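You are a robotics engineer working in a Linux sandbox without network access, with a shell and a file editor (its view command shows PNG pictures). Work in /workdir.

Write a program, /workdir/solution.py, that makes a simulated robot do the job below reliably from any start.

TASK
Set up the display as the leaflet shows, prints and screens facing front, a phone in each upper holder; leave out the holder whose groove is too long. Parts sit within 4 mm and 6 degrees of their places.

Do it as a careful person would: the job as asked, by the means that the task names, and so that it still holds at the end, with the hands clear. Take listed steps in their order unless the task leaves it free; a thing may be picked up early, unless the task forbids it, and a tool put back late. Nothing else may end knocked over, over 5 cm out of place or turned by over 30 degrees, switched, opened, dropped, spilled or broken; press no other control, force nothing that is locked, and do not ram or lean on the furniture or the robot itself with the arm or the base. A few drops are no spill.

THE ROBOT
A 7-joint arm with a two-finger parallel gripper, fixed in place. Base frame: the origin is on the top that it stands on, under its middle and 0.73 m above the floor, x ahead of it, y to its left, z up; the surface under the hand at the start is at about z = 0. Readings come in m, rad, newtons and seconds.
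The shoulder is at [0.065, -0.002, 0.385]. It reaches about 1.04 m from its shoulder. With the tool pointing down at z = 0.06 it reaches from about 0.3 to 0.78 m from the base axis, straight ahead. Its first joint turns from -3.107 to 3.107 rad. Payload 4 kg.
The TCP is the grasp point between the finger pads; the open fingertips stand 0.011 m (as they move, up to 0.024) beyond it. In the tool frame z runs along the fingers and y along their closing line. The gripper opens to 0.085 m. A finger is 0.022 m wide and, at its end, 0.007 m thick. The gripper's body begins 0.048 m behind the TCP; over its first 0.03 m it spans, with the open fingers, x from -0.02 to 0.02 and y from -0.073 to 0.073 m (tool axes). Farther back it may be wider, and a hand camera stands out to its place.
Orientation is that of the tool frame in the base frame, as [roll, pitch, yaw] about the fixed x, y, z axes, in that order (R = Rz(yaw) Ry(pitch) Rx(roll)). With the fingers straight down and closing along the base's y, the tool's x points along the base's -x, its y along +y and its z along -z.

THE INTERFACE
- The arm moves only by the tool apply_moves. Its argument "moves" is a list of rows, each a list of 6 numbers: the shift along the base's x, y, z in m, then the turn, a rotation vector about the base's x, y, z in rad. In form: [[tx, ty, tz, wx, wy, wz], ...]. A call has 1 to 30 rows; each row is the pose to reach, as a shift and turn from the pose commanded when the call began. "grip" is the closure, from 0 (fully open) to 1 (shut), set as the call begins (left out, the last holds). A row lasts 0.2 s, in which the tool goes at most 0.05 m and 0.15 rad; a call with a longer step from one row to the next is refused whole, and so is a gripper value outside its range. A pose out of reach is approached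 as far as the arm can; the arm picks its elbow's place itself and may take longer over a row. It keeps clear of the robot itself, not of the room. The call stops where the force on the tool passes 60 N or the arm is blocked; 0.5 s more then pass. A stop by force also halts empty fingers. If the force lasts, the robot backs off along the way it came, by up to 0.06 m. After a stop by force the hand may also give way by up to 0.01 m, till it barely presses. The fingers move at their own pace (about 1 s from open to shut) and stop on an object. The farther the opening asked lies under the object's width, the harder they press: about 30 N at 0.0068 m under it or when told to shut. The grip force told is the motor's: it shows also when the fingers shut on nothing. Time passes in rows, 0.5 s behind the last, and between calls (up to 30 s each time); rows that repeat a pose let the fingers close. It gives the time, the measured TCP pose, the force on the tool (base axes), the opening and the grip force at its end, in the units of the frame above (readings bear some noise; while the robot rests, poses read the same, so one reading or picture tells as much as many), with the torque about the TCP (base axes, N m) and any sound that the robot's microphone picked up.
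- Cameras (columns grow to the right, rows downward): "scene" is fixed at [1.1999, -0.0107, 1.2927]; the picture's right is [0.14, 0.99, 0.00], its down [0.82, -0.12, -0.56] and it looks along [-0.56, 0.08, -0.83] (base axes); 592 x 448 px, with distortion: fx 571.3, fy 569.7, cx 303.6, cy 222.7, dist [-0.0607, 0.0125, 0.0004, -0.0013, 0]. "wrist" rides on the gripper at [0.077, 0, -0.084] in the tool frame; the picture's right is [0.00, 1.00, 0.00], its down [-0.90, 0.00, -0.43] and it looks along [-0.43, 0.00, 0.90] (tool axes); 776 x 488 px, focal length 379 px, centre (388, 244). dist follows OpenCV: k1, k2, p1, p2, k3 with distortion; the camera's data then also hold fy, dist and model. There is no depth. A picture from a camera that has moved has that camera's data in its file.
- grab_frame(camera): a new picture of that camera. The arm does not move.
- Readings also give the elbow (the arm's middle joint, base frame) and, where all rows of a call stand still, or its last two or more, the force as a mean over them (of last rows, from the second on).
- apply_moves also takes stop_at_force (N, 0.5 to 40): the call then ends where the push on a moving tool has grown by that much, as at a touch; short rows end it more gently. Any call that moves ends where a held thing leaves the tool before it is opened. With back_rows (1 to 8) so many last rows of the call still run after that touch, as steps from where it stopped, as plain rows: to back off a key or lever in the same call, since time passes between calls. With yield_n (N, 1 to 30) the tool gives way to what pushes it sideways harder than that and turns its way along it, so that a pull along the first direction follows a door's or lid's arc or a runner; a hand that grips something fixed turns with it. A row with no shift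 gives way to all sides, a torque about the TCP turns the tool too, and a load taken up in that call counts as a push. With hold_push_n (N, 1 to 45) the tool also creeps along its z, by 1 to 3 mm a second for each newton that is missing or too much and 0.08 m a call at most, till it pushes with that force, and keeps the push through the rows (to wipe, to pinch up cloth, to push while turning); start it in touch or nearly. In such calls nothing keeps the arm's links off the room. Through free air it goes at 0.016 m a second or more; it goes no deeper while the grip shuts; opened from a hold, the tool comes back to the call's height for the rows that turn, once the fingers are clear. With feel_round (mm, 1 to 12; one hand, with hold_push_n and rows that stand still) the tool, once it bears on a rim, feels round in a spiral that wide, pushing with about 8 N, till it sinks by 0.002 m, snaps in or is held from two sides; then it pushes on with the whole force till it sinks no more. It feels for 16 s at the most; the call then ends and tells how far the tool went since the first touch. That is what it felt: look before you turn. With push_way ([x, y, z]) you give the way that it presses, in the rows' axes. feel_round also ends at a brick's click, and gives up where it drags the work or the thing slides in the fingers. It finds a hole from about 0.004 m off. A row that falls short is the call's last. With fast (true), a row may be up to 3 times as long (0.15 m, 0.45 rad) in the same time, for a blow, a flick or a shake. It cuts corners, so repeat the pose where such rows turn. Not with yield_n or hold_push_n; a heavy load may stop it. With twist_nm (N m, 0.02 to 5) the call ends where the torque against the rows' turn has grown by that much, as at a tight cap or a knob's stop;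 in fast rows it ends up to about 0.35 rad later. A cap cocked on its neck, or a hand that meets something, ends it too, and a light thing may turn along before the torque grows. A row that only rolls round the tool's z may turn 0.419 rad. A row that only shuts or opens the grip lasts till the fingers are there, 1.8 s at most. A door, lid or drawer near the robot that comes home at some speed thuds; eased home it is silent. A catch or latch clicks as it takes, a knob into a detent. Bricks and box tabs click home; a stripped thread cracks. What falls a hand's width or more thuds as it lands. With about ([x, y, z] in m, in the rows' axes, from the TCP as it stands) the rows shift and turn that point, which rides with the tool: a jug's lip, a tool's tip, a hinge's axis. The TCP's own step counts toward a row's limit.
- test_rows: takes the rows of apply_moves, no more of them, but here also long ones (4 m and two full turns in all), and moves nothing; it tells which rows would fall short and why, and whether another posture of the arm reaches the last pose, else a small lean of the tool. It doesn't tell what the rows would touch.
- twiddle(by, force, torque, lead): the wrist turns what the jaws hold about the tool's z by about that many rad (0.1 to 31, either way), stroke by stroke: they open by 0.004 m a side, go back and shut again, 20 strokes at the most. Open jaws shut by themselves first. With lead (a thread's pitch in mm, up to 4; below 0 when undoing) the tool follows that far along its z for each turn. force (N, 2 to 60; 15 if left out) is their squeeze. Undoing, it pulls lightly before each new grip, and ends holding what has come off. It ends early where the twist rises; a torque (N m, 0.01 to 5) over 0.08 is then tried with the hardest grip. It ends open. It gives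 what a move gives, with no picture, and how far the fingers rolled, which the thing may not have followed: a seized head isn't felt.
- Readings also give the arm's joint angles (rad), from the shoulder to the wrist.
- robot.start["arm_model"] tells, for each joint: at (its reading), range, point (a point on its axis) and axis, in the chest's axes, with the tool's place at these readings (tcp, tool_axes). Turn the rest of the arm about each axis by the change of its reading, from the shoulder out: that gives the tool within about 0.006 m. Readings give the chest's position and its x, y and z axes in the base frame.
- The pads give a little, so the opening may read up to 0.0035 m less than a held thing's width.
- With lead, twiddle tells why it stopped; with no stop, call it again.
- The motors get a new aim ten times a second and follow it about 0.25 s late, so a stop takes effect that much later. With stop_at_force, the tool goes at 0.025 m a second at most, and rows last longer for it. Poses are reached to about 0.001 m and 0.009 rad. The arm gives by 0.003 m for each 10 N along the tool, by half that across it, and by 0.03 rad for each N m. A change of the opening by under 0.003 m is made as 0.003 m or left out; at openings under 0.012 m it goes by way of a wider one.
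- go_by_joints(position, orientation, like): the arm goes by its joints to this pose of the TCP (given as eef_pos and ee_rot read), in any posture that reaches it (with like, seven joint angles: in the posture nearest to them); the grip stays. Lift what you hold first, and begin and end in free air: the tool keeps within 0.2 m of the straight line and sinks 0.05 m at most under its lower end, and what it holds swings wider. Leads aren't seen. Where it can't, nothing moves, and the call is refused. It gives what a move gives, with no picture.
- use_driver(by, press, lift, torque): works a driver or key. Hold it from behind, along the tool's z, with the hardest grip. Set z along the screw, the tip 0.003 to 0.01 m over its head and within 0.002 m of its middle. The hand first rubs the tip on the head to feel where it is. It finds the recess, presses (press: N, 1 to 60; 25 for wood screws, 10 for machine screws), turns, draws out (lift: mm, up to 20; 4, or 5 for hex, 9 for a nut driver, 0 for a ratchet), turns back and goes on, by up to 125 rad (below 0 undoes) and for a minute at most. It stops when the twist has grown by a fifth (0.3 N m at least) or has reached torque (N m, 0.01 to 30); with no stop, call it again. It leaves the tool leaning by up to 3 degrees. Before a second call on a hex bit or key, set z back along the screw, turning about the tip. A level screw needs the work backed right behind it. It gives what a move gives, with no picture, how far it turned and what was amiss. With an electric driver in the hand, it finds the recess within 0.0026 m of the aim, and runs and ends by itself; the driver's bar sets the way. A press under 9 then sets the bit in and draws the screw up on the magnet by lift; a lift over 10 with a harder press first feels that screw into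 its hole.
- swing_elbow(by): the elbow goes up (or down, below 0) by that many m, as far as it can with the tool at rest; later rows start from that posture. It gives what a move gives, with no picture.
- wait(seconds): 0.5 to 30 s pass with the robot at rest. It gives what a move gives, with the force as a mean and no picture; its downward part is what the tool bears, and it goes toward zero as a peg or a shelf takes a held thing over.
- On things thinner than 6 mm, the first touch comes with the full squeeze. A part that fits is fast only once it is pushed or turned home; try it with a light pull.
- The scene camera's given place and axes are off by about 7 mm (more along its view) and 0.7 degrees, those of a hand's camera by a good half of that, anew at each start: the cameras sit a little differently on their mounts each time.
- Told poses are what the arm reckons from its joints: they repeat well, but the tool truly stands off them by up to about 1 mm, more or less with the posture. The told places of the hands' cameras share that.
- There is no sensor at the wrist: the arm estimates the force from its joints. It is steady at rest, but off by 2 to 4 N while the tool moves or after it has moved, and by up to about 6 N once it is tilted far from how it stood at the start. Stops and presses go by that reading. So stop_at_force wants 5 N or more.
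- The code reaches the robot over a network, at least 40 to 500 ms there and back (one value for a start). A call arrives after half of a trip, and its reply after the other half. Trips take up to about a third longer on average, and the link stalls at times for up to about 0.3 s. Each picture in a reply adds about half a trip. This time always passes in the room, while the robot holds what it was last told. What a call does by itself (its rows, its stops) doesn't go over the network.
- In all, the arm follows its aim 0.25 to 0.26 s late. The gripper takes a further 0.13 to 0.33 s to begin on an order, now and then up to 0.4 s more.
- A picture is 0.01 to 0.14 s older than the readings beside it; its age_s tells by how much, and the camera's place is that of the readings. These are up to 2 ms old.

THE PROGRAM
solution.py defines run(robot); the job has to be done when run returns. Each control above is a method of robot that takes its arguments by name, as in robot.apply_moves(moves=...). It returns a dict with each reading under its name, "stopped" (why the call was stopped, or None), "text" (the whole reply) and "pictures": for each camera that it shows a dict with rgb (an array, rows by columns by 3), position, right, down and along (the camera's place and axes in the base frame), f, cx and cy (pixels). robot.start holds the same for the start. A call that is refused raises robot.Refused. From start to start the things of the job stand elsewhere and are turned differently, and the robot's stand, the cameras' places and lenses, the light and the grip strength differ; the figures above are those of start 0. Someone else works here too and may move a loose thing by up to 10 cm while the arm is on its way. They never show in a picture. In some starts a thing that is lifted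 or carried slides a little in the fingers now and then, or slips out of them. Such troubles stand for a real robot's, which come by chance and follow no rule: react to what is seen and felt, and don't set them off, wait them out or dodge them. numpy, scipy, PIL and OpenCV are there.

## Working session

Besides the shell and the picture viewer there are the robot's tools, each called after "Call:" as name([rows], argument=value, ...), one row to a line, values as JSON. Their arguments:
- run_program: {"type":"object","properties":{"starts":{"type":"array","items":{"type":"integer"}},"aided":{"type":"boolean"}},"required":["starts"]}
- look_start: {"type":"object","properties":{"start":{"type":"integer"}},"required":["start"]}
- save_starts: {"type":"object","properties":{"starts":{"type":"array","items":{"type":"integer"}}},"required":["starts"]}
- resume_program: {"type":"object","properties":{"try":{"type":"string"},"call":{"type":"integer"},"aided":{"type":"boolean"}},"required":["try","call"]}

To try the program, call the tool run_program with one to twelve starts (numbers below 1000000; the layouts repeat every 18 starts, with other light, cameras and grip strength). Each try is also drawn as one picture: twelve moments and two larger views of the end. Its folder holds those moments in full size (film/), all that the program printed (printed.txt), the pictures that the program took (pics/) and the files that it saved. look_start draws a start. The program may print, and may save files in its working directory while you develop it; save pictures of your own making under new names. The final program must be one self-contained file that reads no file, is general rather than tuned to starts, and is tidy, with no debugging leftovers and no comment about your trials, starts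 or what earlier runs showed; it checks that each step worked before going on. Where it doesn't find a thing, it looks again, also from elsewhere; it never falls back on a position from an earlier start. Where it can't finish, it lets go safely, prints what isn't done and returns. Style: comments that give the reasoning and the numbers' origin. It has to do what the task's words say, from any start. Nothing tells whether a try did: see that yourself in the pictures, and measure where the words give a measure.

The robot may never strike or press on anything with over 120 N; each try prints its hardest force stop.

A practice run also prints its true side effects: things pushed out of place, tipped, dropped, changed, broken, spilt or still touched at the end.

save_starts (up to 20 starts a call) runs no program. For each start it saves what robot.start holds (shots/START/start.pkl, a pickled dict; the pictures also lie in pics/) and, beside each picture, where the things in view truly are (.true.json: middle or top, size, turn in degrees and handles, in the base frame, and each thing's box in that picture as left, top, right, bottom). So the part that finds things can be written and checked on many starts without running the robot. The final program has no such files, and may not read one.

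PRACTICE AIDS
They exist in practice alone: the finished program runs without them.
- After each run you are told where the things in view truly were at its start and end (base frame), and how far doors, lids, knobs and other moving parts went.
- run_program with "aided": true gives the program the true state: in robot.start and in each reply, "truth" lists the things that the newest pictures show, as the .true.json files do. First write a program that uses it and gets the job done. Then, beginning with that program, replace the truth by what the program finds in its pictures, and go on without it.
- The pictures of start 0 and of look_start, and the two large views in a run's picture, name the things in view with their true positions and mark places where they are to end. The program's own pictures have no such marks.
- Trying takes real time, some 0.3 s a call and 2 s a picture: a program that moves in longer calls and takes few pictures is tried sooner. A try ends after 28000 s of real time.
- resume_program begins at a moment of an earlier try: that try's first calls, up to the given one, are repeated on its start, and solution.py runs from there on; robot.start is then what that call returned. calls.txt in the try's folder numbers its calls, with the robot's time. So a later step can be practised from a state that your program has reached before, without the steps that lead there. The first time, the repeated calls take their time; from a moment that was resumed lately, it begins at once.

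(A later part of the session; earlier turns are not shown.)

Call:
run_program(starts=[148,149,150,151,152,153,154,155,156,157,158,159], aided=true)

```text
start 148: the program ran to its end; ended at 959 s after 443 calls; force stops 0; side effects: none; picture: runs/055_start148/film.png
truly, at the start (base frame, m): display riser middle [0.212, -0.33, 0.057], turned 90.0 degrees; display riser middle [0.212, -0.272, 0.057], turned 90.0 degrees; display shelf middle [0.339, -0.496, 0.029], turned 21.0 degrees; green sign middle [0.307, -0.303, 0.062], turned 90.0 degrees; dummy phone middle [0.197, 0.165, 0.085], turned 90.0 degrees; yellow phone holder middle [0.31, 0.135, 0.033], turned 0.0 degrees; yellow name tile middle [0.442, -0.343, 0.027], turned 90.0 degrees; dummy phone middle [0.197, 0.28, 0.085], turned 90.0 degrees; purple phone holder middle [0.391, 0.217, 0.033], turned -11.0 degrees; purple name tile middle [0.442, -0.268, 0.027], turned 90.0 degrees; white phone holder middle [0.42, 0.135, 0.033], turned 0.0 degrees; white name tile middle [0.382, -0.343, 0.027], turned 90.0 degrees; red phone holder middle [0.297, 0.316, 0.032], turned -46.0 degrees; red name tile middle [0.382, -0.268, 0.027], turned 90.0 degrees; display ware board middle [0.312, -0.075, 0.021], turned 90.0 degrees; display plinth middle [0.292, -0.075, 0.021], turned 90.0 degrees
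truly, at the end (base frame, m): display riser middle [0.229, -0.21, 0.061], turned 90.0 degrees; display riser middle [0.228, 0.06, 0.061], turned 90.0 degrees; display shelf middle [0.229, -0.075, 0.112], turned 90.0 degrees; green sign middle [0.228, -0.074, 0.165], turned 90.0 degrees; dummy phone middle [0.202, -0.16, 0.179], turned 90.0 degrees; yellow phone holder middle [0.216, -0.16, 0.125], turned 0.0 degrees; yellow name tile middle [0.275, -0.159, 0.114], turned 90.0 degrees; dummy phone middle [0.2, 0.01, 0.179], turned 91.0 degrees; purple phone holder middle [0.215, 0.011, 0.125], turned 1.0 degrees; purple name tile middle [0.275, 0.011, 0.114], turned 90.0 degrees; white phone holder middle [0.341, -0.135, 0.048], turned 0.0 degrees; white name tile middle [0.4, -0.135, 0.037], turned 90.0 degrees; red phone holder middle [0.341, -0.015, 0.047], turned 1.0 degrees; red name tile middle [0.4, -0.015, 0.037], turned 90.0 degrees; display plinth middle [0.292, -0.075, 0.021], turned 90.0 degrees; display ware board middle [0.312, -0.075, 0.021], turned 90.0 degrees
riser: it slipped out of the fingers
The display is set up.

start 149: the program ran to its end; ended at 653 s after 338 calls; force stops 0; side effects: none; picture: runs/055_start149/film.png
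truly, at the start (base frame, m): display riser middle [0.212, -0.28, 0.057], turned 90.0 degrees; display riser middle [0.212, -0.222, 0.057], turned 90.0 degrees; display shelf middle [0.312, -0.393, 0.029], turned 180.0 degrees; green sign middle [0.307, -0.253, 0.062], turned 90.0 degrees; dummy phone middle [0.197, 0.215, 0.085], turned 90.0 degrees; yellow phone holder middle [0.31, 0.185, 0.033], turned 0.0 degrees; yellow name tile middle [0.442, -0.293, 0.027], turned 90.0 degrees; dummy phone middle [0.197, 0.33, 0.085], turned 90.0 degrees; purple phone holder middle [0.42, 0.275, 0.033], turned 0.0 degrees; purple name tile middle [0.442, -0.218, 0.027], turned 90.0 degrees; white phone holder middle [0.42, 0.185, 0.033], turned 0.0 degrees; white name tile middle [0.382, -0.293, 0.027], turned 90.0 degrees; red phone holder middle [0.304, 0.376, 0.032], turned -92.0 degrees; red name tile middle [0.382, -0.218, 0.027], turned 90.0 degrees; display leaflet middle [-0.046, -0.356, 0.133], turned 91.0 degrees; display plinth middle [0.292, -0.025, 0.021], turned 90.0 degrees
truly, at the end (base frame, m): display riser middle [0.228, -0.16, 0.061], turned 90.0 degrees; display shelf middle [0.229, -0.026, 0.112], turned 90.0 degrees; green sign middle [0.229, -0.026, 0.165], turned 90.0 degrees; dummy phone middle [0.202, -0.111, 0.179], turned 90.0 degrees; yellow phone holder middle [0.216, -0.112, 0.125], turned 0.0 degrees; yellow name tile middle [0.275, -0.111, 0.114], turned 90.0 degrees; dummy phone middle [0.199, 0.059, 0.179], turned 89.0 degrees; purple phone holder middle [0.214, 0.059, 0.125], turned -1.0 degrees; purple name tile middle [0.275, 0.059, 0.114], turned 90.0 degrees; white phone holder middle [0.342, -0.085, 0.048], turned 0.0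 degrees; white name tile middle [0.4, -0.086, 0.037], turned 90.0 degrees; red phone holder middle [0.341, 0.035, 0.047], turned -1.0 degrees; red name tile middle [0.4, 0.035, 0.037], turned 90.0 degrees; display plinth middle [0.292, -0.025, 0.021], turned 90.0 degrees; display ware board middle [0.312, -0.025, 0.021], turned 90.0 degrees
The display is set up.

start 150: the program ran to its end; ended at 722 s after 342 calls; force stops 0; side effects: none; picture: runs/055_start150/film.png
truly, at the start (base frame, m): display riser middle [0.454, -0.013, 0.057], turned 135.0 degrees; display riser middle [0.413, 0.028, 0.057], turned 135.0 degrees; display shelf middle [0.605, -0.022, 0.029], turned -135.0 degrees; green sign middle [0.502, 0.074, 0.062], turned 135.0 degrees; dummy phone middle [0.093, 0.327, 0.085], turned 135.0 degrees; yellow phone holder middle [0.194, 0.385, 0.033], turned 45.0 degrees; yellow name tile middle [0.626, 0.141, 0.027], turned 135.0 degrees; dummy phone middle [0.012, 0.408, 0.085], turned 135.0 degrees; purple phone holder middle [0.209, 0.527, 0.033], turned 45.0 degrees; purple name tile middle [0.573, 0.194, 0.027], turned 135.0 degrees; white phone holder middle [0.272, 0.463, 0.033], turned 45.0 degrees; white name tile middle [0.583, 0.098, 0.027], turned 135.0 degrees; red phone holder middle [0.067, 0.513, 0.032], turned 45.0 degrees; red name tile middle [0.53, 0.151, 0.027], turned 135.0 degrees; display leaflet middle [0.366, -0.252, 0.133], turned 130.0 degrees
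truly, at the end (base frame, m): display riser middle [0.381, 0.084, 0.061], turned 135.0 degrees; display riser middle [0.19, 0.275, 0.061], turned 135.0 degrees; display shelf middle [0.285, 0.179, 0.112], turned 135.0 degrees; green sign middle [0.285, 0.179, 0.165], turned 135.0 degrees; dummy phone middle [0.325, 0.099, 0.179], turned 134.0 degrees; yellow phone holder middle [0.335, 0.109, 0.125], turned 44.0 degrees; yellow name tile middle [0.378, 0.152, 0.114], turned 135.0 degrees; dummy phone middle [0.205, 0.218, 0.179], turned 135.0 degrees; purple phone holder middle [0.215, 0.229, 0.125], turned 45.0 degrees; purple name tile middle [0.258, 0.272, 0.114], turned 135.0 degrees; white phone holder middle [0.409, 0.218, 0.048], turned 45.0 degrees; white name tile middle [0.45, 0.259, 0.037], turned 135.0 degrees; red phone holder middle [0.323, 0.302, 0.047], turned 44.0 degrees; red name tile middle [0.365, 0.343, 0.037], turned 135.0 degrees; display plinth middle [0.33, 0.224, 0.021], turned 135.0 degrees; display ware board middle [0.344, 0.238, 0.021], turned 135.0 degrees
The display is set up.

start 151: the program ran to its end; ended at 842 s after 432 calls; force stops 0; side effects: none; picture: runs/055_start151/film.png
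truly, at the start (base frame, m): display riser middle [0.454, -0.013, 0.057], turned 135.0 degrees; display riser middle [0.413, 0.028, 0.057], turned 135.0 degrees; display shelf middle [0.605, -0.022, 0.029], turned -135.0 degrees; green sign middle [0.502, 0.074, 0.062], turned 135.0 degrees; dummy phone middle [0.093, 0.327, 0.085], turned 135.0 degrees; yellow phone holder middle [0.194, 0.385, 0.033], turned 45.0 degrees; yellow name tile middle [0.626, 0.141, 0.027], turned 135.0 degrees; dummy phone middle [0.012, 0.408, 0.085], turned 135.0 degrees; purple phone holder middle [0.204, 0.504, 0.033], turned -128.0 degrees; purple name tile middle [0.573, 0.194, 0.027], turned 135.0 degrees; white phone holder middle [0.272, 0.463, 0.033], turned 45.0 degrees; white name tile middle [0.583, 0.098, 0.027], turned 135.0 degrees; red phone holder middle [0.072, 0.495, 0.032], turned 31.0 degrees; red name tile middle [0.53, 0.151, 0.027], turned 135.0 degrees; display plinth middle [0.33, 0.224, 0.021], turned 135.0 degrees; display ware board middle [0.344, 0.238, 0.021], turned 135.0 degrees
truly, at the end (base frame, m): display riser middle [0.381, 0.084, 0.061], turned 135.0 degrees; display riser middle [0.19, 0.275, 0.061], turned 135.0 degrees; display shelf middle [0.286, 0.179, 0.112], turned 135.0 degrees; green sign middle [0.285, 0.179, 0.165], turned 135.0 degrees; dummy phone middle [0.328, 0.1, 0.179], turned 135.0 degrees; yellow phone holder middle [0.338, 0.111, 0.125], turned 44.0 degrees; yellow name tile middle [0.379, 0.152, 0.114], turned 135.0 degrees; dummy phone middle [0.207, 0.218, 0.179], turned 136.0 degrees; purple phone holder middle [0.216, 0.23, 0.125], turned 46.0 degrees; purple name tile middle [0.258, 0.272, 0.114], turned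 135.0 degrees; white phone holder middle [0.408, 0.218, 0.048], turned 45.0 degrees; white name tile middle [0.45, 0.259, 0.037], turned 135.0 degrees; red phone holder middle [0.322, 0.302, 0.047], turned 45.0 degrees; red name tile middle [0.364, 0.343, 0.037], turned 135.0 degrees; display plinth middle [0.33, 0.224, 0.021], turned 135.0 degrees; display ware board middle [0.344, 0.238, 0.021], turned 135.0 degrees
The display is set up.

start 152: the program ran to its end; ended at 697 s after 363 calls; force stops 0; side effects: none; picture: runs/055_start152/film.png
truly, at the start (base frame, m): display riser middle [0.454, -0.013, 0.057], turned 135.0 degrees; display riser middle [0.413, 0.028, 0.057], turned 135.0 degrees; display shelf middle [0.628, -0.044, 0.029], turned 43.0 degrees; green sign middle [0.502, 0.074, 0.062], turned 135.0 degrees; dummy phone middle [0.093, 0.327, 0.085], turned 135.0 degrees; yellow phone holder middle [0.194, 0.385, 0.033], turned 45.0 degrees; yellow name tile middle [0.626, 0.141, 0.027], turned 135.0 degrees; dummy phone middle [0.012, 0.408, 0.085], turned 135.0 degrees; purple phone holder middle [0.209, 0.527, 0.033], turned 45.0 degrees; purple name tile middle [0.573, 0.194, 0.027], turned 135.0 degrees; white phone holder middle [0.272, 0.463, 0.033], turned 45.0 degrees; white name tile middle [0.583, 0.098, 0.027], turned 135.0 degrees; red phone holder middle [0.067, 0.513, 0.032], turned 45.0 degrees; red name tile middle [0.53, 0.151, 0.027], turned 135.0 degrees; display leaflet middle [0.366, -0.248, 0.133], turned 135.0 degrees
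truly, at the end (base frame, m): display riser middle [0.381, 0.084, 0.061], turned 135.0 degrees; display riser middle [0.19, 0.275, 0.061], turned 135.0 degrees; display shelf middle [0.285, 0.18, 0.112], turned 135.0 degrees; green sign middle [0.285, 0.181, 0.165], turned 135.0 degrees; dummy phone middle [0.326, 0.101, 0.179], turned 135.0 degrees; yellow phone holder middle [0.336, 0.111, 0.125], turned 45.0 degrees; yellow name tile middle [0.378, 0.153, 0.114], turned 134.0 degrees; dummy phone middle [0.204, 0.219, 0.179], turned 136.0 degrees; purple phone holder middle [0.214, 0.231, 0.125], turned 46.0 degrees; purple name tile middle [0.258, 0.273, 0.114], turned 135.0 degrees; white phone holder middle [0.408, 0.218, 0.048], turned 45.0 degrees; white name tile middle [0.449, 0.259, 0.037], turned 135.0 degrees; red phone holder middle [0.323, 0.302, 0.047], turned 45.0 degrees; red name tile middle [0.364, 0.343, 0.037], turned 136.0 degrees; display plinth middle [0.33, 0.224, 0.021], turned 135.0 degrees; display ware board middle [0.344, 0.238, 0.021], turned 135.0 degrees
The display is set up.

start 153: the program ran to its end; ended at 800 s after 392 calls; force stops 0; side effects: none; picture: runs/055_start153/film.png
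truly, at the start (base frame, m): display riser middle [0.212, -0.38, 0.057], turned 90.0 degrees; display riser middle [0.212, -0.322, 0.057], turned 90.0 degrees; display shelf middle [0.357, -0.55, 0.029], turned 169.0 degrees; green sign middle [0.307, -0.353, 0.062], turned 90.0 degrees; dummy phone middle [0.197, 0.115, 0.085], turned 90.0 degrees; yellow phone holder middle [0.31, 0.085, 0.033], turned 0.0 degrees; yellow name tile middle [0.442, -0.393, 0.027], turned 90.0 degrees; dummy phone middle [0.197, 0.23, 0.085], turned 90.0 degrees; purple phone holder middle [0.388, 0.179, 0.033], turned 102.0 degrees; purple name tile middle [0.442, -0.318, 0.027], turned 90.0 degrees; white phone holder middle [0.42, 0.085, 0.033], turned 0.0 degrees; white name tile middle [0.382, -0.393, 0.027], turned 90.0 degrees; red phone holder middle [0.31, 0.265, 0.032], turned 0.0 degrees; red name tile middle [0.382, -0.318, 0.027], turned 90.0 degrees; display plinth middle [0.292, -0.125, 0.021], turned 90.0 degrees; display ware board middle [0.312, -0.125, 0.021], turned 90.0 degrees
truly, at the end (base frame, m): display riser middle [0.229, -0.26, 0.061], turned 90.0 degrees; display riser middle [0.229, 0.01, 0.061], turned 90.0 degrees; display shelf middle [0.229, -0.125, 0.112], turned 90.0 degrees; green sign middle [0.229, -0.125, 0.165], turned 90.0 degrees; dummy phone middle [0.202, -0.212, 0.179], turned 90.0 degrees; yellow phone holder middle [0.217, -0.211, 0.125], turned 0.0 degrees; yellow name tile middle [0.276, -0.21, 0.114], turned 90.0 degrees; dummy phone middle [0.199, -0.041, 0.179], turned 90.0 degrees; purple phone holder middle [0.215, -0.04, 0.125], turned 0.0 degrees; purple name tile middle [0.275, -0.04, 0.114], turned 90.0 degrees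; white phone holder middle [0.343, -0.185, 0.048], turned -1.0 degrees; white name tile middle [0.4, -0.185, 0.037], turned 90.0 degrees; red phone holder middle [0.341, -0.065, 0.047], turned 0.0 degrees; red name tile middle [0.4, -0.065, 0.037], turned 90.0 degrees; display plinth middle [0.292, -0.125, 0.021], turned 90.0 degrees; display ware board middle [0.312, -0.125, 0.021], turned 90.0 degrees
purple holder: it slipped out of the fingers
The display is set up.

start 154: the program ran to its end; ended at 718 s after 396 calls; force stops 0; side effects: none; picture: runs/055_start154/film.png
truly, at the start (base frame, m): display riser middle [0.383, 0.058, 0.057], turned 135.0 degrees; display riser middle [0.342, 0.099, 0.057], turned 135.0 degrees; display shelf middle [0.534, 0.049, 0.029], turned -135.0 degrees; green sign middle [0.431, 0.144, 0.062], turned 135.0 degrees; dummy phone middle [0.022, 0.397, 0.085], turned 135.0 degrees; yellow phone holder middle [0.124, 0.456, 0.033], turned 45.0 degrees; yellow name tile middle [0.555, 0.212, 0.027], turned 135.0 degrees; dummy phone middle [-0.059, 0.479, 0.085], turned 135.0 degrees; purple phone holder middle [0.138, 0.598, 0.033], turned 45.0 degrees; purple name tile middle [0.502, 0.265, 0.027], turned 135.0 degrees; white phone holder middle [0.194, 0.529, 0.033], turned 152.0 degrees; white name tile middle [0.513, 0.169, 0.027], turned 135.0 degrees; red phone holder middle [-0.004, 0.583, 0.032], turned 45.0 degrees; red name tile middle [0.46, 0.222, 0.027], turned 135.0 degrees; display leaflet middle [0.32, -0.169, 0.133], turned 133.0 degrees
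truly, at the end (base frame, m): display riser middle [0.311, 0.156, 0.061], turned 135.0 degrees; display riser middle [0.119, 0.346, 0.061], turned 135.0 degrees; display shelf middle [0.216, 0.251, 0.112], turned 135.0 degrees; green sign middle [0.216, 0.252, 0.165], turned 135.0 degrees; dummy phone middle [0.257, 0.173, 0.179], turned 135.0 degrees; yellow phone holder middle [0.268, 0.182, 0.125], turned 45.0 degrees; yellow name tile middle [0.309, 0.224, 0.114], turned 136.0 degrees; dummy phone middle [0.136, 0.292, 0.179], turned 135.0 degrees; purple phone holder middle [0.146, 0.303, 0.125], turned 45.0 degrees; purple name tile middle [0.188, 0.344, 0.114], turned 135.0 degrees; white phone holder middle [0.339, 0.29, 0.048], turned 45.0 degrees; white name tile middle [0.378, 0.33, 0.037], turned 135.0 degrees; red phone holder middle [0.252, 0.373, 0.047], turned 45.0 degrees; red name tile middle [0.293, 0.415, 0.037], turned 135.0 degrees; display plinth middle [0.26, 0.295, 0.021], turned 135.0 degrees; display ware board middle [0.274, 0.309, 0.021], turned 135.0 degrees
The display is set up.

start 155: the program ran to its end; ended at 3422 s after 1927 calls; force stops 0; side effects: none; picture: runs/055_start155/film.png
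truly, at the start (base frame, m): display riser middle [0.362, -0.38, 0.057], turned 90.0 degrees; display riser middle [0.362, -0.322, 0.057], turned 90.0 degrees; display shelf middle [0.462, -0.493, 0.029], turned 180.0 degrees; green sign middle [0.457, -0.353, 0.062], turned 90.0 degrees; dummy phone middle [0.347, 0.115, 0.085], turned 90.0 degrees; yellow phone holder middle [0.443, 0.1, 0.033], turned 91.0 degrees; yellow name tile middle [0.592, -0.393, 0.027], turned 90.0 degrees; dummy phone middle [0.347, 0.23, 0.085], turned 90.0 degrees; purple phone holder middle [0.57, 0.175, 0.033], turned 0.0 degrees; purple name tile middle [0.592, -0.318, 0.027], turned 90.0 degrees; white phone holder middle [0.542, 0.08, 0.033], turned -77.0 degrees; white name tile middle [0.532, -0.393, 0.027], turned 90.0 degrees; red phone holder middle [0.45, 0.247, 0.032], turned 13.0 degrees; red name tile middle [0.532, -0.318, 0.027], turned 90.0 degrees; display plinth middle [0.442, -0.125, 0.021], turned 90.0 degrees; display ware board middle [0.462, -0.125, 0.021], turned 90.0 degrees
truly, at the end (base frame, m): display riser middle [0.378, -0.26, 0.062], turned 90.0 degrees; display riser middle [0.377, 0.01, 0.062], turned 90.0 degrees; display shelf middle [0.46, -0.494, 0.029], turned -180.0 degrees; green sign middle [0.457, -0.353, 0.062], turned 90.0 degrees; dummy phone middle [0.347, 0.115, 0.085], turned 90.0 degrees; yellow phone holder middle [0.443, 0.1, 0.033], turned 91.0 degrees; yellow name tile middle [0.592, -0.393, 0.027], turned 90.0 degrees; dummy phone middle [0.347, 0.23, 0.085], turned 90.0 degrees; purple phone holder middle [0.57, 0.175, 0.033], turned 0.0 degrees; purple name tile middle [0.592, -0.318, 0.027], turned 90.0 degrees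; white phone holder middle [0.542, 0.08, 0.033], turned -77.0 degrees; white name tile middle [0.532, -0.393, 0.027], turned 90.0 degrees; red phone holder middle [0.45, 0.247, 0.032], turned 13.0 degrees; red name tile middle [0.532, -0.318, 0.027], turned 90.0 degrees
shelf: it missed its place
shelf: it missed its place
shelf: it missed its place
shelf: it missed its place
shelf: it missed its place
shelf: it missed its place
shelf: it missed its place
shelf: it missed its place
shelf: it missed its place
shelf: it missed its place
shelf: it missed its place
shelf: it missed its place
Stopped: the shelf does not get to its place
Not in place: shelf, sign, yellow holder, purple holder, white holder, red holder, yellow name tile, purple name tile, white name tile, red name tile, phone, phone.

start 156: the program ran to its end; ended at 765 s after 350 calls; force stops 0; side effects: none; picture: runs/055_start156/film.png
truly, at the start (base frame, m): display riser middle [0.419, -0.048, 0.057], turned 135.0 degrees; display riser middle [0.378, -0.007, 0.057], turned 135.0 degrees; display shelf middle [0.624, -0.09, 0.029], turned -130.0 degrees; green sign middle [0.467, 0.038, 0.062], turned 135.0 degrees; dummy phone middle [0.058, 0.291, 0.085], turned 135.0 degrees; yellow phone holder middle [0.159, 0.35, 0.033], turned 45.0 degrees; yellow name tile middle [0.59, 0.106, 0.027], turned 135.0 degrees; dummy phone middle [-0.023, 0.373, 0.085], turned 135.0 degrees; purple phone holder middle [0.173, 0.492, 0.033], turned 45.0 degrees; purple name tile middle [0.537, 0.159, 0.027], turned 135.0 degrees; white phone holder middle [0.237, 0.428, 0.033], turned 45.0 degrees; white name tile middle [0.548, 0.063, 0.027], turned 135.0 degrees; red phone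 holder middle [0.045, 0.472, 0.032], turned -37.0 degrees; red name tile middle [0.495, 0.116, 0.027], turned 135.0 degrees; display leaflet middle [0.343, -0.257, 0.133], turned 133.0 degrees; display plinth middle [0.295, 0.189, 0.021], turned 135.0 degrees
truly, at the end (base frame, m): display riser middle [0.363, 0.066, 0.061], turned 135.0 degrees; display shelf middle [0.268, 0.162, 0.112], turned 135.0 degrees; green sign middle [0.268, 0.163, 0.165], turned 135.0 degrees; dummy phone middle [0.308, 0.084, 0.179], turned 134.0 degrees; yellow phone holder middle [0.319, 0.093, 0.125], turned 44.0 degrees; yellow name tile middle [0.36, 0.135, 0.114], turned 135.0 degrees; dummy phone middle [0.188, 0.204, 0.179], turned 135.0 degrees; purple phone holder middle [0.199, 0.214, 0.125], turned 45.0 degrees; purple name tile middle [0.24, 0.255, 0.114], turned 135.0 degrees; white phone holder middle [0.39, 0.2, 0.048], turned 45.0 degrees; white name tile middle [0.431, 0.241, 0.037], turned 135.0 degrees; red phone holder middle [0.304, 0.284, 0.047], turned 45.0 degrees; red name tile middle [0.345, 0.325, 0.037], turned 135.0 degrees; display plinth middle [0.312, 0.206, 0.021], turned 135.0 degrees; display ware board middle [0.309, 0.203, 0.021], turned 135.0 degrees
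The display is set up.

start 157: the program ran to its end; ended at 671 s after 352 calls; force stops 0; side effects: none; picture: runs/055_start157/film.png
truly, at the start (base frame, m): display riser middle [0.454, -0.013, 0.057], turned 135.0 degrees; display riser middle [0.413, 0.028, 0.057], turned 135.0 degrees; display shelf middle [0.605, -0.022, 0.029], turned -135.0 degrees; green sign middle [0.502, 0.074, 0.062], turned 135.0 degrees; dummy phone middle [0.093, 0.327, 0.085], turned 135.0 degrees; yellow phone holder middle [0.194, 0.385, 0.033], turned 45.0 degrees; yellow name tile middle [0.626, 0.141, 0.027], turned 135.0 degrees; dummy phone middle [0.012, 0.408, 0.085], turned 135.0 degrees; purple phone holder middle [0.208, 0.527, 0.033], turned 45.0 degrees; purple name tile middle [0.573, 0.194, 0.027], turned 135.0 degrees; white phone holder middle [0.272, 0.463, 0.033], turned 45.0 degrees; white name tile middle [0.583, 0.099, 0.027], turned 135.0 degrees; red phone holder middle [0.07, 0.508, 0.032], turned 173.0 degrees; red name tile middle [0.53, 0.152, 0.027], turned 135.0 degrees; display leaflet middle [0.35, -0.228, 0.133], turned 141.0 degrees; display plinth middle [0.33, 0.224, 0.021], turned 135.0 degrees
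truly, at the end (base frame, m): display riser middle [0.381, 0.084, 0.061], turned 135.0 degrees; display riser middle [0.19, 0.275, 0.061], turned 135.0 degrees; display shelf middle [0.286, 0.18, 0.112], turned 135.0 degrees; green sign middle [0.286, 0.181, 0.165], turned 135.0 degrees; dummy phone middle [0.326, 0.102, 0.179], turned 135.0 degrees; yellow phone holder middle [0.337, 0.111, 0.125], turned 45.0 degrees; yellow name tile middle [0.379, 0.153, 0.114], turned 135.0 degrees; dummy phone middle [0.204, 0.219, 0.179], turned 136.0 degrees; purple phone holder middle [0.215, 0.231, 0.125], turned 46.0 degrees; purple name tile middle [0.257, 0.274, 0.114], turned 135.0 degrees; white phone holder middle [0.409, 0.219, 0.048], turned 45.0 degrees; white name tile middle [0.449, 0.259, 0.037], turned 135.0 degrees; red phone holder middle [0.323, 0.303, 0.047], turned 45.0 degrees; red name tile middle [0.364, 0.344, 0.037], turned 135.0 degrees; display plinth middle [0.33, 0.225, 0.021], turned 135.0 degrees; display ware board middle [0.344, 0.238, 0.021], turned 135.0 degrees
The display is set up.

start 158: the program ran to its end; ended at 782 s after 373 calls; force stops 0; side effects: none; picture: runs/055_start158/film.png
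truly, at the start (base frame, m): display riser middle [0.383, -0.013, 0.057], turned 135.0 degrees; display riser middle [0.342, 0.028, 0.057], turned 135.0 degrees; display shelf middle [0.534, -0.022, 0.029], turned -135.0 degrees; green sign middle [0.431, 0.074, 0.062], turned 135.0 degrees; dummy phone middle [0.022, 0.327, 0.085], turned 135.0 degrees; yellow phone holder middle [0.113, 0.396, 0.033], turned 160.0 degrees; yellow name tile middle [0.555, 0.141, 0.027], turned 135.0 degrees; dummy phone middle [-0.059, 0.408, 0.085], turned 135.0 degrees; purple phone holder middle [0.138, 0.527, 0.033], turned 45.0 degrees; purple name tile middle [0.502, 0.194, 0.027], turned 135.0 degrees; white phone holder middle [0.201, 0.463, 0.033], turned 45.0 degrees; white name tile middle [0.513, 0.098, 0.027], turned 135.0 degrees; red phone holder middle [-0.004, 0.513, 0.032], turned 45.0 degrees; red name tile middle [0.46, 0.152, 0.027], turned 135.0 degrees; long yellow phone holder middle [0.072, 0.588, 0.033], turned 45.0 degrees; display plinth middle [0.259, 0.224, 0.021], turned 135.0 degrees
truly, at the end (base frame, m): display riser middle [0.326, 0.101, 0.061], turned 135.0 degrees; display shelf middle [0.231, 0.197, 0.112], turned 135.0 degrees; green sign middle [0.231, 0.197, 0.165], turned 135.0 degrees; dummy phone middle [0.272, 0.119, 0.179], turned 135.0 degrees; yellow phone holder middle [0.283, 0.128, 0.125], turned 45.0 degrees; yellow name tile middle [0.323, 0.17, 0.114], turned 135.0 degrees; dummy phone middle [0.151, 0.237, 0.179], turned 135.0 degrees; purple phone holder middle [0.162, 0.248, 0.125], turned 45.0 degrees; purple name tile middle [0.203, 0.29, 0.114], turned 135.0 degrees; white phone holder middle [0.353, 0.235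, 0.048], turned 45.0 degrees; white name tile middle [0.393, 0.275, 0.037], turned 135.0 degrees; red phone holder middle [0.267, 0.318, 0.047], turned 44.0 degrees; red name tile middle [0.309, 0.36, 0.037], turned 135.0 degrees; display plinth middle [0.275, 0.24, 0.021], turned 135.0 degrees; display ware board middle [0.274, 0.239, 0.021], turned 135.0 degrees
The display is set up.

start 159: the program ran to its end; ended at 792 s after 355 calls; force stops 0; side effects: none; picture: runs/055_start159/film.png
truly, at the start (base frame, m): display riser middle [0.212, -0.28, 0.057], turned 90.0 degrees; display riser middle [0.212, -0.222, 0.057], turned 90.0 degrees; display shelf middle [0.362, -0.472, 0.028], turned -180.0 degrees; green sign middle [0.307, -0.253, 0.062], turned 90.0 degrees; dummy phone middle [0.197, 0.215, 0.085], turned 90.0 degrees; yellow phone holder middle [0.297, 0.199, 0.033], turned -119.0 degrees; yellow name tile middle [0.442, -0.293, 0.027], turned 90.0 degrees; dummy phone middle [0.197, 0.33, 0.085], turned 90.0 degrees; purple phone holder middle [0.42, 0.275, 0.033], turned 0.0 degrees; purple name tile middle [0.442, -0.218, 0.027], turned 90.0 degrees; white phone holder middle [0.42, 0.185, 0.033], turned 0.0 degrees; white name tile middle [0.382, -0.293, 0.027], turned 90.0 degrees; red phone holder middle [0.31, 0.365, 0.032], turned 0.0 degrees; red name tile middle [0.382, -0.218, 0.027], turned 90.0 degrees; display plinth middle [0.292, -0.025, 0.021], turned 90.0 degrees; display ware board middle [0.312, -0.025, 0.021], turned 90.0 degrees
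truly, at the end (base frame, m): display riser middle [0.228, -0.16, 0.061], turned 90.0 degrees; display shelf middle [0.228, -0.025, 0.112], turned 90.0 degrees; green sign middle [0.229, -0.025, 0.165], turned 90.0 degrees; dummy phone middle [0.201, -0.109, 0.179], turned 90.0 degrees; yellow phone holder middle [0.216, -0.11, 0.125], turned -1.0 degrees; yellow name tile middle [0.275, -0.11, 0.114], turned 90.0 degrees; dummy phone middle [0.2, 0.061, 0.179], turned 89.0 degrees; purple phone holder middle [0.215, 0.06, 0.125], turned -1.0 degrees; purple name tile middle [0.275, 0.06, 0.114], turned 90.0 degrees; white phone holder middle [0.342, -0.085, 0.048], turned 0.0 degrees; white name tile middle [0.4, -0.085, 0.037], turned 90.0 degrees; red phone holder middle [0.341, 0.036, 0.047], turned -1.0 degrees; red name tile middle [0.401, 0.035, 0.037], turned 90.0 degrees; display plinth middle [0.292, -0.025, 0.021], turned 90.0 degrees; display ware board middle [0.312, -0.025, 0.021], turned 90.0 degrees
The display is set up.
```

```bash
cd /workdir/dev; python3 verdict.py $(cd ../runs; ls -d 055_start* | grep -v 155) 2>&1 | cut -c1-220; grep -h " tiles " ../runs/055_start*/notes.txt; echo; sed -n 1,110p ../runs/055_start155/notes.txt | cut -c1-190
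```

```text
== 055_start148 444 all within 2.4 mm / 2 deg
    55 TROUBLE riser it slipped out of the fingers
    127 LOW ELBOW [29.7 74.2 58.1 123.1 19.1 0.17 -112.9]
    128 LOW ELBOW [29.6 74.0 58.1 123.1 22.8 0.29 -116.5]
    130 LOW ELBOW [29.8 75.2 57.7 123.0 22.1 -0.17 -116.9]
    131 LOW ELBOW [29.4 81.2 55.4 121.0 18.6 -1.89 -118.6]
    132 LOW ELBOW [29.4 81.9 55.2 120.6 18.0 -1.78 -118.7]
    133 LOW ELBOW [29.4 81.9 55.2 120.6 18.0 -1.78 -118.7]
    134 LOW ELBOW [29.4 81.9 55.2 120.6 18.0 -1.78 -118.7]
    135 LOW ELBOW [29.4 81.9 55.2 120.6 18.0 -1.78 -118.7]
    136 LOW ELBOW [35.3 76.4 55.0 123.1 17.3 3.78 -117.7]
== 055_start149 339 purple phone holder [-1.   2.5  0. ] yaw -1 tilt 0; dummy phone [-1.  3.  0.] yaw -1 tilt 21
== 055_start150 343 dummy phone [-0.9  2.6  0. ] yaw 0 tilt 21
== 055_start151 433 dummy phone [-2.3  1.2  0. ] yaw 1 tilt 21
== 055_start152 364 purple phone holder [2.  1.6 0. ] yaw 1 tilt 0; dummy phone [0.6 2.6 0. ] yaw 1 tilt 21
== 055_start153 393 dummy phone [-1.  3.  0.] yaw 0 tilt 21
    74 LOW ELBOW [-59.6 75.0 -10.1 43.2 20.9 74.4 37.1]
    75 LOW ELBOW [-59.6 75.1 -10.2 43.1 20.9 74.5 37.1]
    76 LOW ELBOW [-59.6 75.1 -10.2 43.1 20.9 74.5 37.1]
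    155 LOW ELBOW [-44.6 81.4 -44.8 129.2 -37.8 -5.90 156.6]
    156 LOW ELBOW [-44.3 81.0 -44.5 129.0 -38.1 -5.21 156.3]
    157 LOW ELBOW [-44.3 81.0 -44.5 129.0 -38.1 -5.21 156.3]
    158 STOP stopped in row 5: the held thing left the tool; the commanded pose is now the measured one
    158 LOW ELBOW [-44.0 75.1 -46.0 131.2 -39.5 -2.92 153.3]
    159 LOW ELBOW [-44.0 75.1 -45.9 131.2 -39.5 -2.81 153.3]
    159 TROUBLE purple holder it slipped out of the fingers
    174 LOW ELBOW [-43.9 80.4 -44.1 128.5 -41.8 -4.13 160.1]
    175 LOW ELBOW [-43.8 80.3 -44.0 128.4 -41.8 -3.78 160.1]
    176 LOW ELBOW [-43.8 80.3 -44.0 128.4 -41.8 -3.72 160.1]
== 055_start154 397 white phone holder [ 0.6 -2.3  0.5] yaw 0 tilt 0
== 055_start156 351 all within 2.4 mm / 2 deg
== 055_start157 353 dummy phone [-0.1  3.3  0. ] yaw 1 tilt 21
== 055_start158 374 yellow name tile [ 1.6 -1.9  0. ] yaw 0 tilt 0; dummy phone [ 1.6 -2.3  0. ] yaw 0 tilt 20
== 055_start159 356 all within 2.4 mm / 2 deg
27 tiles [2.00 3.00 0.00 1.00] 1.81
29 tiles [2.00 3.00 0.00 1.00] 1.60
27 tiles [2.00 3.00 0.00 1.00] 1.35
27 tiles [2.00 3.00 0.00 1.00] 1.58
27 tiles [2.00 3.00 0.00 1.00] 1.89
31 tiles [2.00 3.00 0.00 1.00] 1.16
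28 tiles [2.00 3.00 0.00 1.00] 1.56
27 tiles [2.00 3.00 0.00 1.00] 1.33
28 tiles [2.00 3.00 0.00 1.00] 1.77
27 tiles [2.00 3.00 0.00 1.00] 1.51
27 tiles [2.00 3.00 0.00 1.00] 1.53
27 tiles [2.00 3.00 0.00 1.00] 1.86

1 unwind [-46.3 32.7 -79.3 90.9 32.2 83.1 144.6]
2 unwound [-8.48 13.9 -13.8 92.0 3.21 74.3 173.9]
5 plinth [1.55 3.45 -8.99 2.12 0.55 2.74] 0.36 412
5 plinth [-7.13 -5.56 -14.0 -0.43 -0.08 1.27] 1.00 474
8 plinth [0.55 -3.65 -13.8 -0.05 -0.05 1.23] 0.98 406
11 plinth [-12.8 -3.01 -11.1 1.27 -0.16 2.10] 0.30 348
11 plinth [13.9 1.05 -13.4 -0.74 0.18 -2.80] 0.95 447
13 plinth [3.61 1.86 -12.3 0.21 0.04 1.17] 0.41 363
13 plinth [-6.24 -2.05 -12.9 -0.45 -0.02 1.24] 0.99 511
16 plinth [-1.96 -3.47 -12.3 -0.41 -0.15 1.23] 0.98 362
16 mount [-3.06 -1.17 -13.4 -0.29 0.25 -0.87] [442.7 -125.0 12.0 -0.01 -0.02 90.1] [0.95 1.00 1.15]
22 holder yellow True 0.88 0.84 [225.5 -0.97 -0.04 0.03 -0.01 90.9] [13714, 12522, 12519, 11853, 11735, 11735]
22 holder yellow False 0.65 0.89 [390.8 -125.0 -0.05 -0.00 0.00 -0.38] [10465, 10353, 9638, 13373, 12069, 12069]
22 holder yellow True 0.51 0.41 [390.9 -134.1 -0.13 0.03 -0.00 0.03] [9207, 8780, 8780, 6980, 6927, 6927]
22 holder purple True 0.74 0.97 [300.7 -128.1 0.20 0.01 0.00 0.11] [12163, 11230, 11230, 9385, 8514, 8514]
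22 holder white True 0.91 0.97 [205.7 -99.6 0.25 -0.01 0.02 -76.8] [14427, 13201, 13201, 11891, 10644, 10644]
22 holder white True 0.15 0.39 [52.8 -50.7 0.01 -0.01 0.04 -180.0] [1124, 1360, 162, 96, 339, -1703]
22 holder red True 0.92 0.95 [372.9 -8.03 -0.27 0.02 -0.05 12.1] [15063, 13934, 13923, 12247, 12292, 12037]
25 fit shelf [-0.73 0.11 -0.24 0.04 -0.03 0.20] 1.00 554
25 fit shelf [0.85 2.34 -0.04 -0.18 0.05 -0.22] 0.41 548
25 fit shelf [0.65 -0.06 2.79 -0.03 0.51 -0.74] 0.25 551
27 tiles [2.00 3.00 0.00 1.00] 1.33
27 grasp riser 0.12 [0.00 -1.05 73.9] -90.00 6.00
29 fit riser [0.03 1.11 -0.00 -0.10 0.04 0.18] 0.96 118
33 gripped 12.00 [0.90 0.60 2.00] [0.38 0.16 -0.05 0.10 -0.02 -0.26]
35 held riser [0.30 -0.19 -0.04 0.01 0.09 -0.20] 0.73 126
37 held riser [0.36 -0.00 -0.13 -0.00 0.17 -0.07] 0.83 126
39 held riser [0.02 -0.02 -0.11 0.08 0.11 0.00] 0.82 126
39 fit plinth [0.50 0.49 -0.27 -0.06 -0.05 -0.07] 0.99 250
42 down [0.00 0.00 0.00] [-0.17 -0.36 0.38] [0.12 0.28 -0.28] [0.40 0.40 1.20]
46 fit plinth [0.08 -0.27 0.09 -0.00 -0.02 0.09] 1.00 75
46 fit riser [-0.53 0.85 -0.00 -0.00 -0.00 0.11] 0.98 120
46 rests riser [-0.53 0.85 -0.00 -0.00 -0.00 0.11] [1.01 0.11]
46 grasp riser 0.00 [0.00 0.00 74.0] -90.00 0.00
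49 fit riser [-0.34 1.20 0.00 -0.07 -0.04 0.10] 0.95 120
53 gripped 12.00 [-0.70 0.40 0.80] [0.44 0.08 -0.65 -0.14 -0.09 -0.17]
55 held riser [0.29 -0.13 -0.07 0.07 0.14 -0.17] 0.77 125
57 held riser [0.16 0.04 -0.09 0.01 0.16 -0.00] 0.82 125
59 held riser [0.04 -0.10 -0.05 0.11 0.11 -0.06] 0.84 125
59 fit plinth [-0.70 0.47 -0.25 -0.08 0.01 -0.03] 0.92 280
62 down [0.00 0.00 0.00] [-0.30 -0.71 1.48] [-0.14 -0.03 -0.06] [-0.10 -0.60 0.40]
66 fit plinth [0.01 0.05 -0.12 -0.05 0.02 0.07] 0.89 112
66 fit riser [-0.47 0.97 0.01 0.00 0.00 0.15] 0.98 117
66 rests riser [-0.47 0.97 0.01 0.00 0.00 0.15] [1.07 0.15]
66 grasp shelf 0.00 [-0.00 -0.00 38.4] 180.00 0.00
68 fit shelf [1.81 0.09 0.13 -0.05 0.20 -0.21] 0.94 286
72 gripped 28.00 [-0.80 0.60 -0.10] [-0.54 -0.04 0.46 0.01 -0.17 0.22]
74 held shelf [2.42 -0.17 -5.31 -0.01 0.21 -0.23] 0.91 210
77 held shelf [-0.16 0.18 0.13 0.02 -0.04 -0.07] 0.92 210
79 held shelf [-0.04 0.01 0.07 -0.01 -0.01 -0.01] 0.92 210
79 fit plinth [-0.47 -1.29 0.72 -0.08 -0.05 -0.11] 0.99 320
82 down [0.00 0.00 0.00] [-0.22 -0.58 4.16] [-0.09 -0.02 -0.13] [-0.40 -0.20 -2.30]
84 down [0.00 0.00 0.00] [0.48 -0.35 4.26] [-0.21 -0.02 -0.24] [0.50 -0.10 -2.60]
87 held shelf [0.06 -0.01 -0.07 -0.03 -0.12 -0.03] 0.92 210
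89 held shelf [-0.01 -0.00 0.03 -0.05 -0.06 -0.00] 0.92 210
89 fit plinth [0.08 0.11 -0.00 -0.02 -0.03 -0.02] 0.99 317
92 down [-0.20 0.20 0.00] [-0.07 -0.15 4.13] [-0.10 -0.11 -0.20] [0.00 -1.10 -3.90]
94 down [-0.20 0.20 0.00] [-0.27 -0.45 4.03] [-0.10 -0.11 -0.20] [-0.70 -1.20 -3.50]
97 held shelf [0.06 -0.04 -0.03 -0.04 -0.08 0.02] 0.92 210
99 held shelf [0.00 0.01 0.03 -0.06 -0.05 -0.02] 0.92 210
99 fit plinth [-0.10 0.13 0.16 -0.04 -0.00 0.03] 1.00 317
102 down [0.00 0.60 0.00] [-0.25 0.49 3.82] [0.03 -0.01 -0.05] [0.30 -0.50 -3.20]
104 down [0.00 0.60 0.00] [-0.45 0.29 3.82] [0.03 -0.01 -0.05] [0.50 -0.50 -3.10]
107 held shelf [0.01 -0.02 -0.01 -0.02 -0.09 -0.02] 0.93 210
109 held shelf [0.01 0.00 0.02 -0.03 -0.06 0.01] 0.93 210
109 fit plinth [-0.20 -0.19 -0.01 -0.03 0.00 0.00] 1.00 318
112 down [0.20 0.80 0.00] [-0.47 0.68 3.95] [-0.01 0.00 -0.04] [-0.50 0.60 -3.90]
114 down [0.20 0.80 0.00] [0.33 0.98 4.15] [-0.01 0.00 -0.04] [0.30 0.30 -4.30]
117 held shelf [0.08 -0.02 -0.06 -0.02 -0.12 -0.00] 0.93 210
119 held shelf [-0.01 0.01 0.02 -0.03 -0.08 0.01] 0.92 210
119 fit plinth [0.45 0.00 -0.42 0.00 0.01 -0.03] 0.97 317
122 down [0.00 -1.20 0.00] [0.03 -1.33 14.7] [-0.07 0.25 0.10] [0.90 0.90 -3.20]
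124 down [0.00 -1.20 0.00] [0.23 -1.69 14.6] [-0.36 0.09 -0.01] [0.40 0.40 -0.90]
127 held shelf [0.03 -0.01 -0.03 0.01 -0.13 -0.02] 0.93 210
129 held shelf [0.00 0.02 0.02 -0.01 -0.06 0.01] 0.95 211
129 fit plinth [-0.31 0.02 0.27 -0.04 -0.01 0.03] 0.99 317
132 down [0.20 0.40 0.00] [0.61 0.53 4.19] [0.08 -0.04 0.09] [-0.10 -0.90 -2.70]
134 down [0.20 0.40 0.00] [0.11 0.33 4.09] [0.08 -0.04 0.09] [-0.20 -0.60 -2.90]
137 held shelf [0.07 -0.02 -0.02 -0.01 -0.08 0.01] 0.93 211
139 held shelf [0.00 0.01 0.01 -0.04 -0.04 -0.01] 0.91 211
139 fit plinth [0.05 -0.04 -0.43 0.02 -0.00 0.00] 0.98 315
142 down [-0.20 -1.00 0.00] [-0.60 -0.65 4.60] [-0.00 -0.04 0.09] [1.70 -0.20 -3.80]
144 down [-0.20 -1.00 0.00] [0.24 -0.38 4.51] [0.11 0.07 -0.03] [1.50 -0.80 -3.80]
147 held shelf [0.03 -0.01 0.00 -0.02 -0.08 -0.00] 0.90 211
149 held shelf [-0.01 -0.00 0.03 -0.01 -0.05 0.01] 0.91 211
149 fit plinth [0.04 -0.06 0.12 -0.03 0.01 0.00] 0.99 316
152 down [-0.40 1.20 0.00] [-0.73 1.52 10.3] [-0.34 0.11 -0.31] [1.20 0.00 -3.90]
154 down [-0.40 1.20 0.00] [-0.73 1.32 9.99] [-0.34 0.11 -0.20] [1.70 0.10 -3.80]
154 TROUBLE shelf it missed its place
158 held shelf [-0.33 -0.16 -0.26 -0.02 1.90 -0.01] 0.91 209
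162 down [0.00 0.00 0.00] [0.02 0.15 4.71] [0.02 0.20 0.15] [1.00 0.80 -3.40]
164 down [0.00 0.00 0.00] [-0.18 -0.01 4.71] [0.03 0.31 0.15] [0.90 0.60 -3.60]
168 down [0.20 0.60 0.00] [0.25 0.18 4.69] [0.14 -0.21 0.15] [0.80 -0.10 -2.20]
170 down [0.20 0.60 0.00] [0.74 -0.05 4.89] [-0.04 -0.32 -0.14] [0.30 0.30 -2.70]
174 down [0.00 0.80 0.00] [0.81 1.65 4.90] [0.02 0.02 -0.14] [1.00 0.20 -2.20]
176 down [0.00 0.80 0.00] [-0.02 0.82 4.80] [0.08 0.08 -0.08] [1.10 0.20 -2.60]
180 down [0.00 -0.80 0.00] [0.20 -0.78 4.70] [0.02 0.08 -0.14] [0.20 0.10 -3.30]
182 down [0.00 -0.80 0.00] [-0.03 -0.88 4.70] [0.08 0.08 -0.08] [0.00 0.00 -3.60]
186 down [-0.60 0.00 0.00] [-0.07 -0.05 4.69] [-0.15 -0.15 0.43] [0.50 -0.20 -2.20]
188 down [-0.60 0.00 0.00] [0.14 0.12 4.59] [-0.03 -0.09 -0.14] [-0.20 -0.40 -2.70]
192 down [-0.80 -0.20 0.00] [-0.56 0.22 4.59] [-0.03 -0.09 -0.14] [1.00 -0.50 -3.40]
194 down [-0.80 -0.20 0.00] [-0.56 0.22 4.59] [-0.03 -0.09 -0.14] [0.80 -0.30 -3.70]
198 down [0.20 1.40 0.00] [0.77 1.11 4.60] [-0.09 0.08 -0.14] [0.70 0.10 -3.50]
200 down [0.20 1.40 0.00] [0.47 1.02 4.60] [-0.09 0.08 -0.14] [0.70 0.10 -3.60]
204 down [0.20 -1.20 0.00] [-0.35 -1.65 4.60] [0.14 0.20 0.15] [0.50 -1.10 -3.60]
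206 down [0.20 -1.20 0.00] [-0.42 -1.75 4.60] [0.25 0.20 0.15] [0.40 -0.90 -3.50]
210 down [0.60 -1.00 0.00] [0.84 0.15 4.79] [-0.04 -0.32 -0.14] [0.20 -1.00 -2.30]
212 down [0.60 -1.00 0.00] [0.54 -0.05 4.79] [-0.04 -0.32 -0.14] [0.30 -0.50 -2.30]
216 down [0.60 -1.20 0.00] [0.84 -1.05 4.60] [-0.03 0.02 0.03] [0.50 0.30 -3.60]
218 down [0.60 -1.20 0.00] [0.54 -1.55 4.60] [-0.03 0.02 0.03] [0.70 0.40 -3.70]
```

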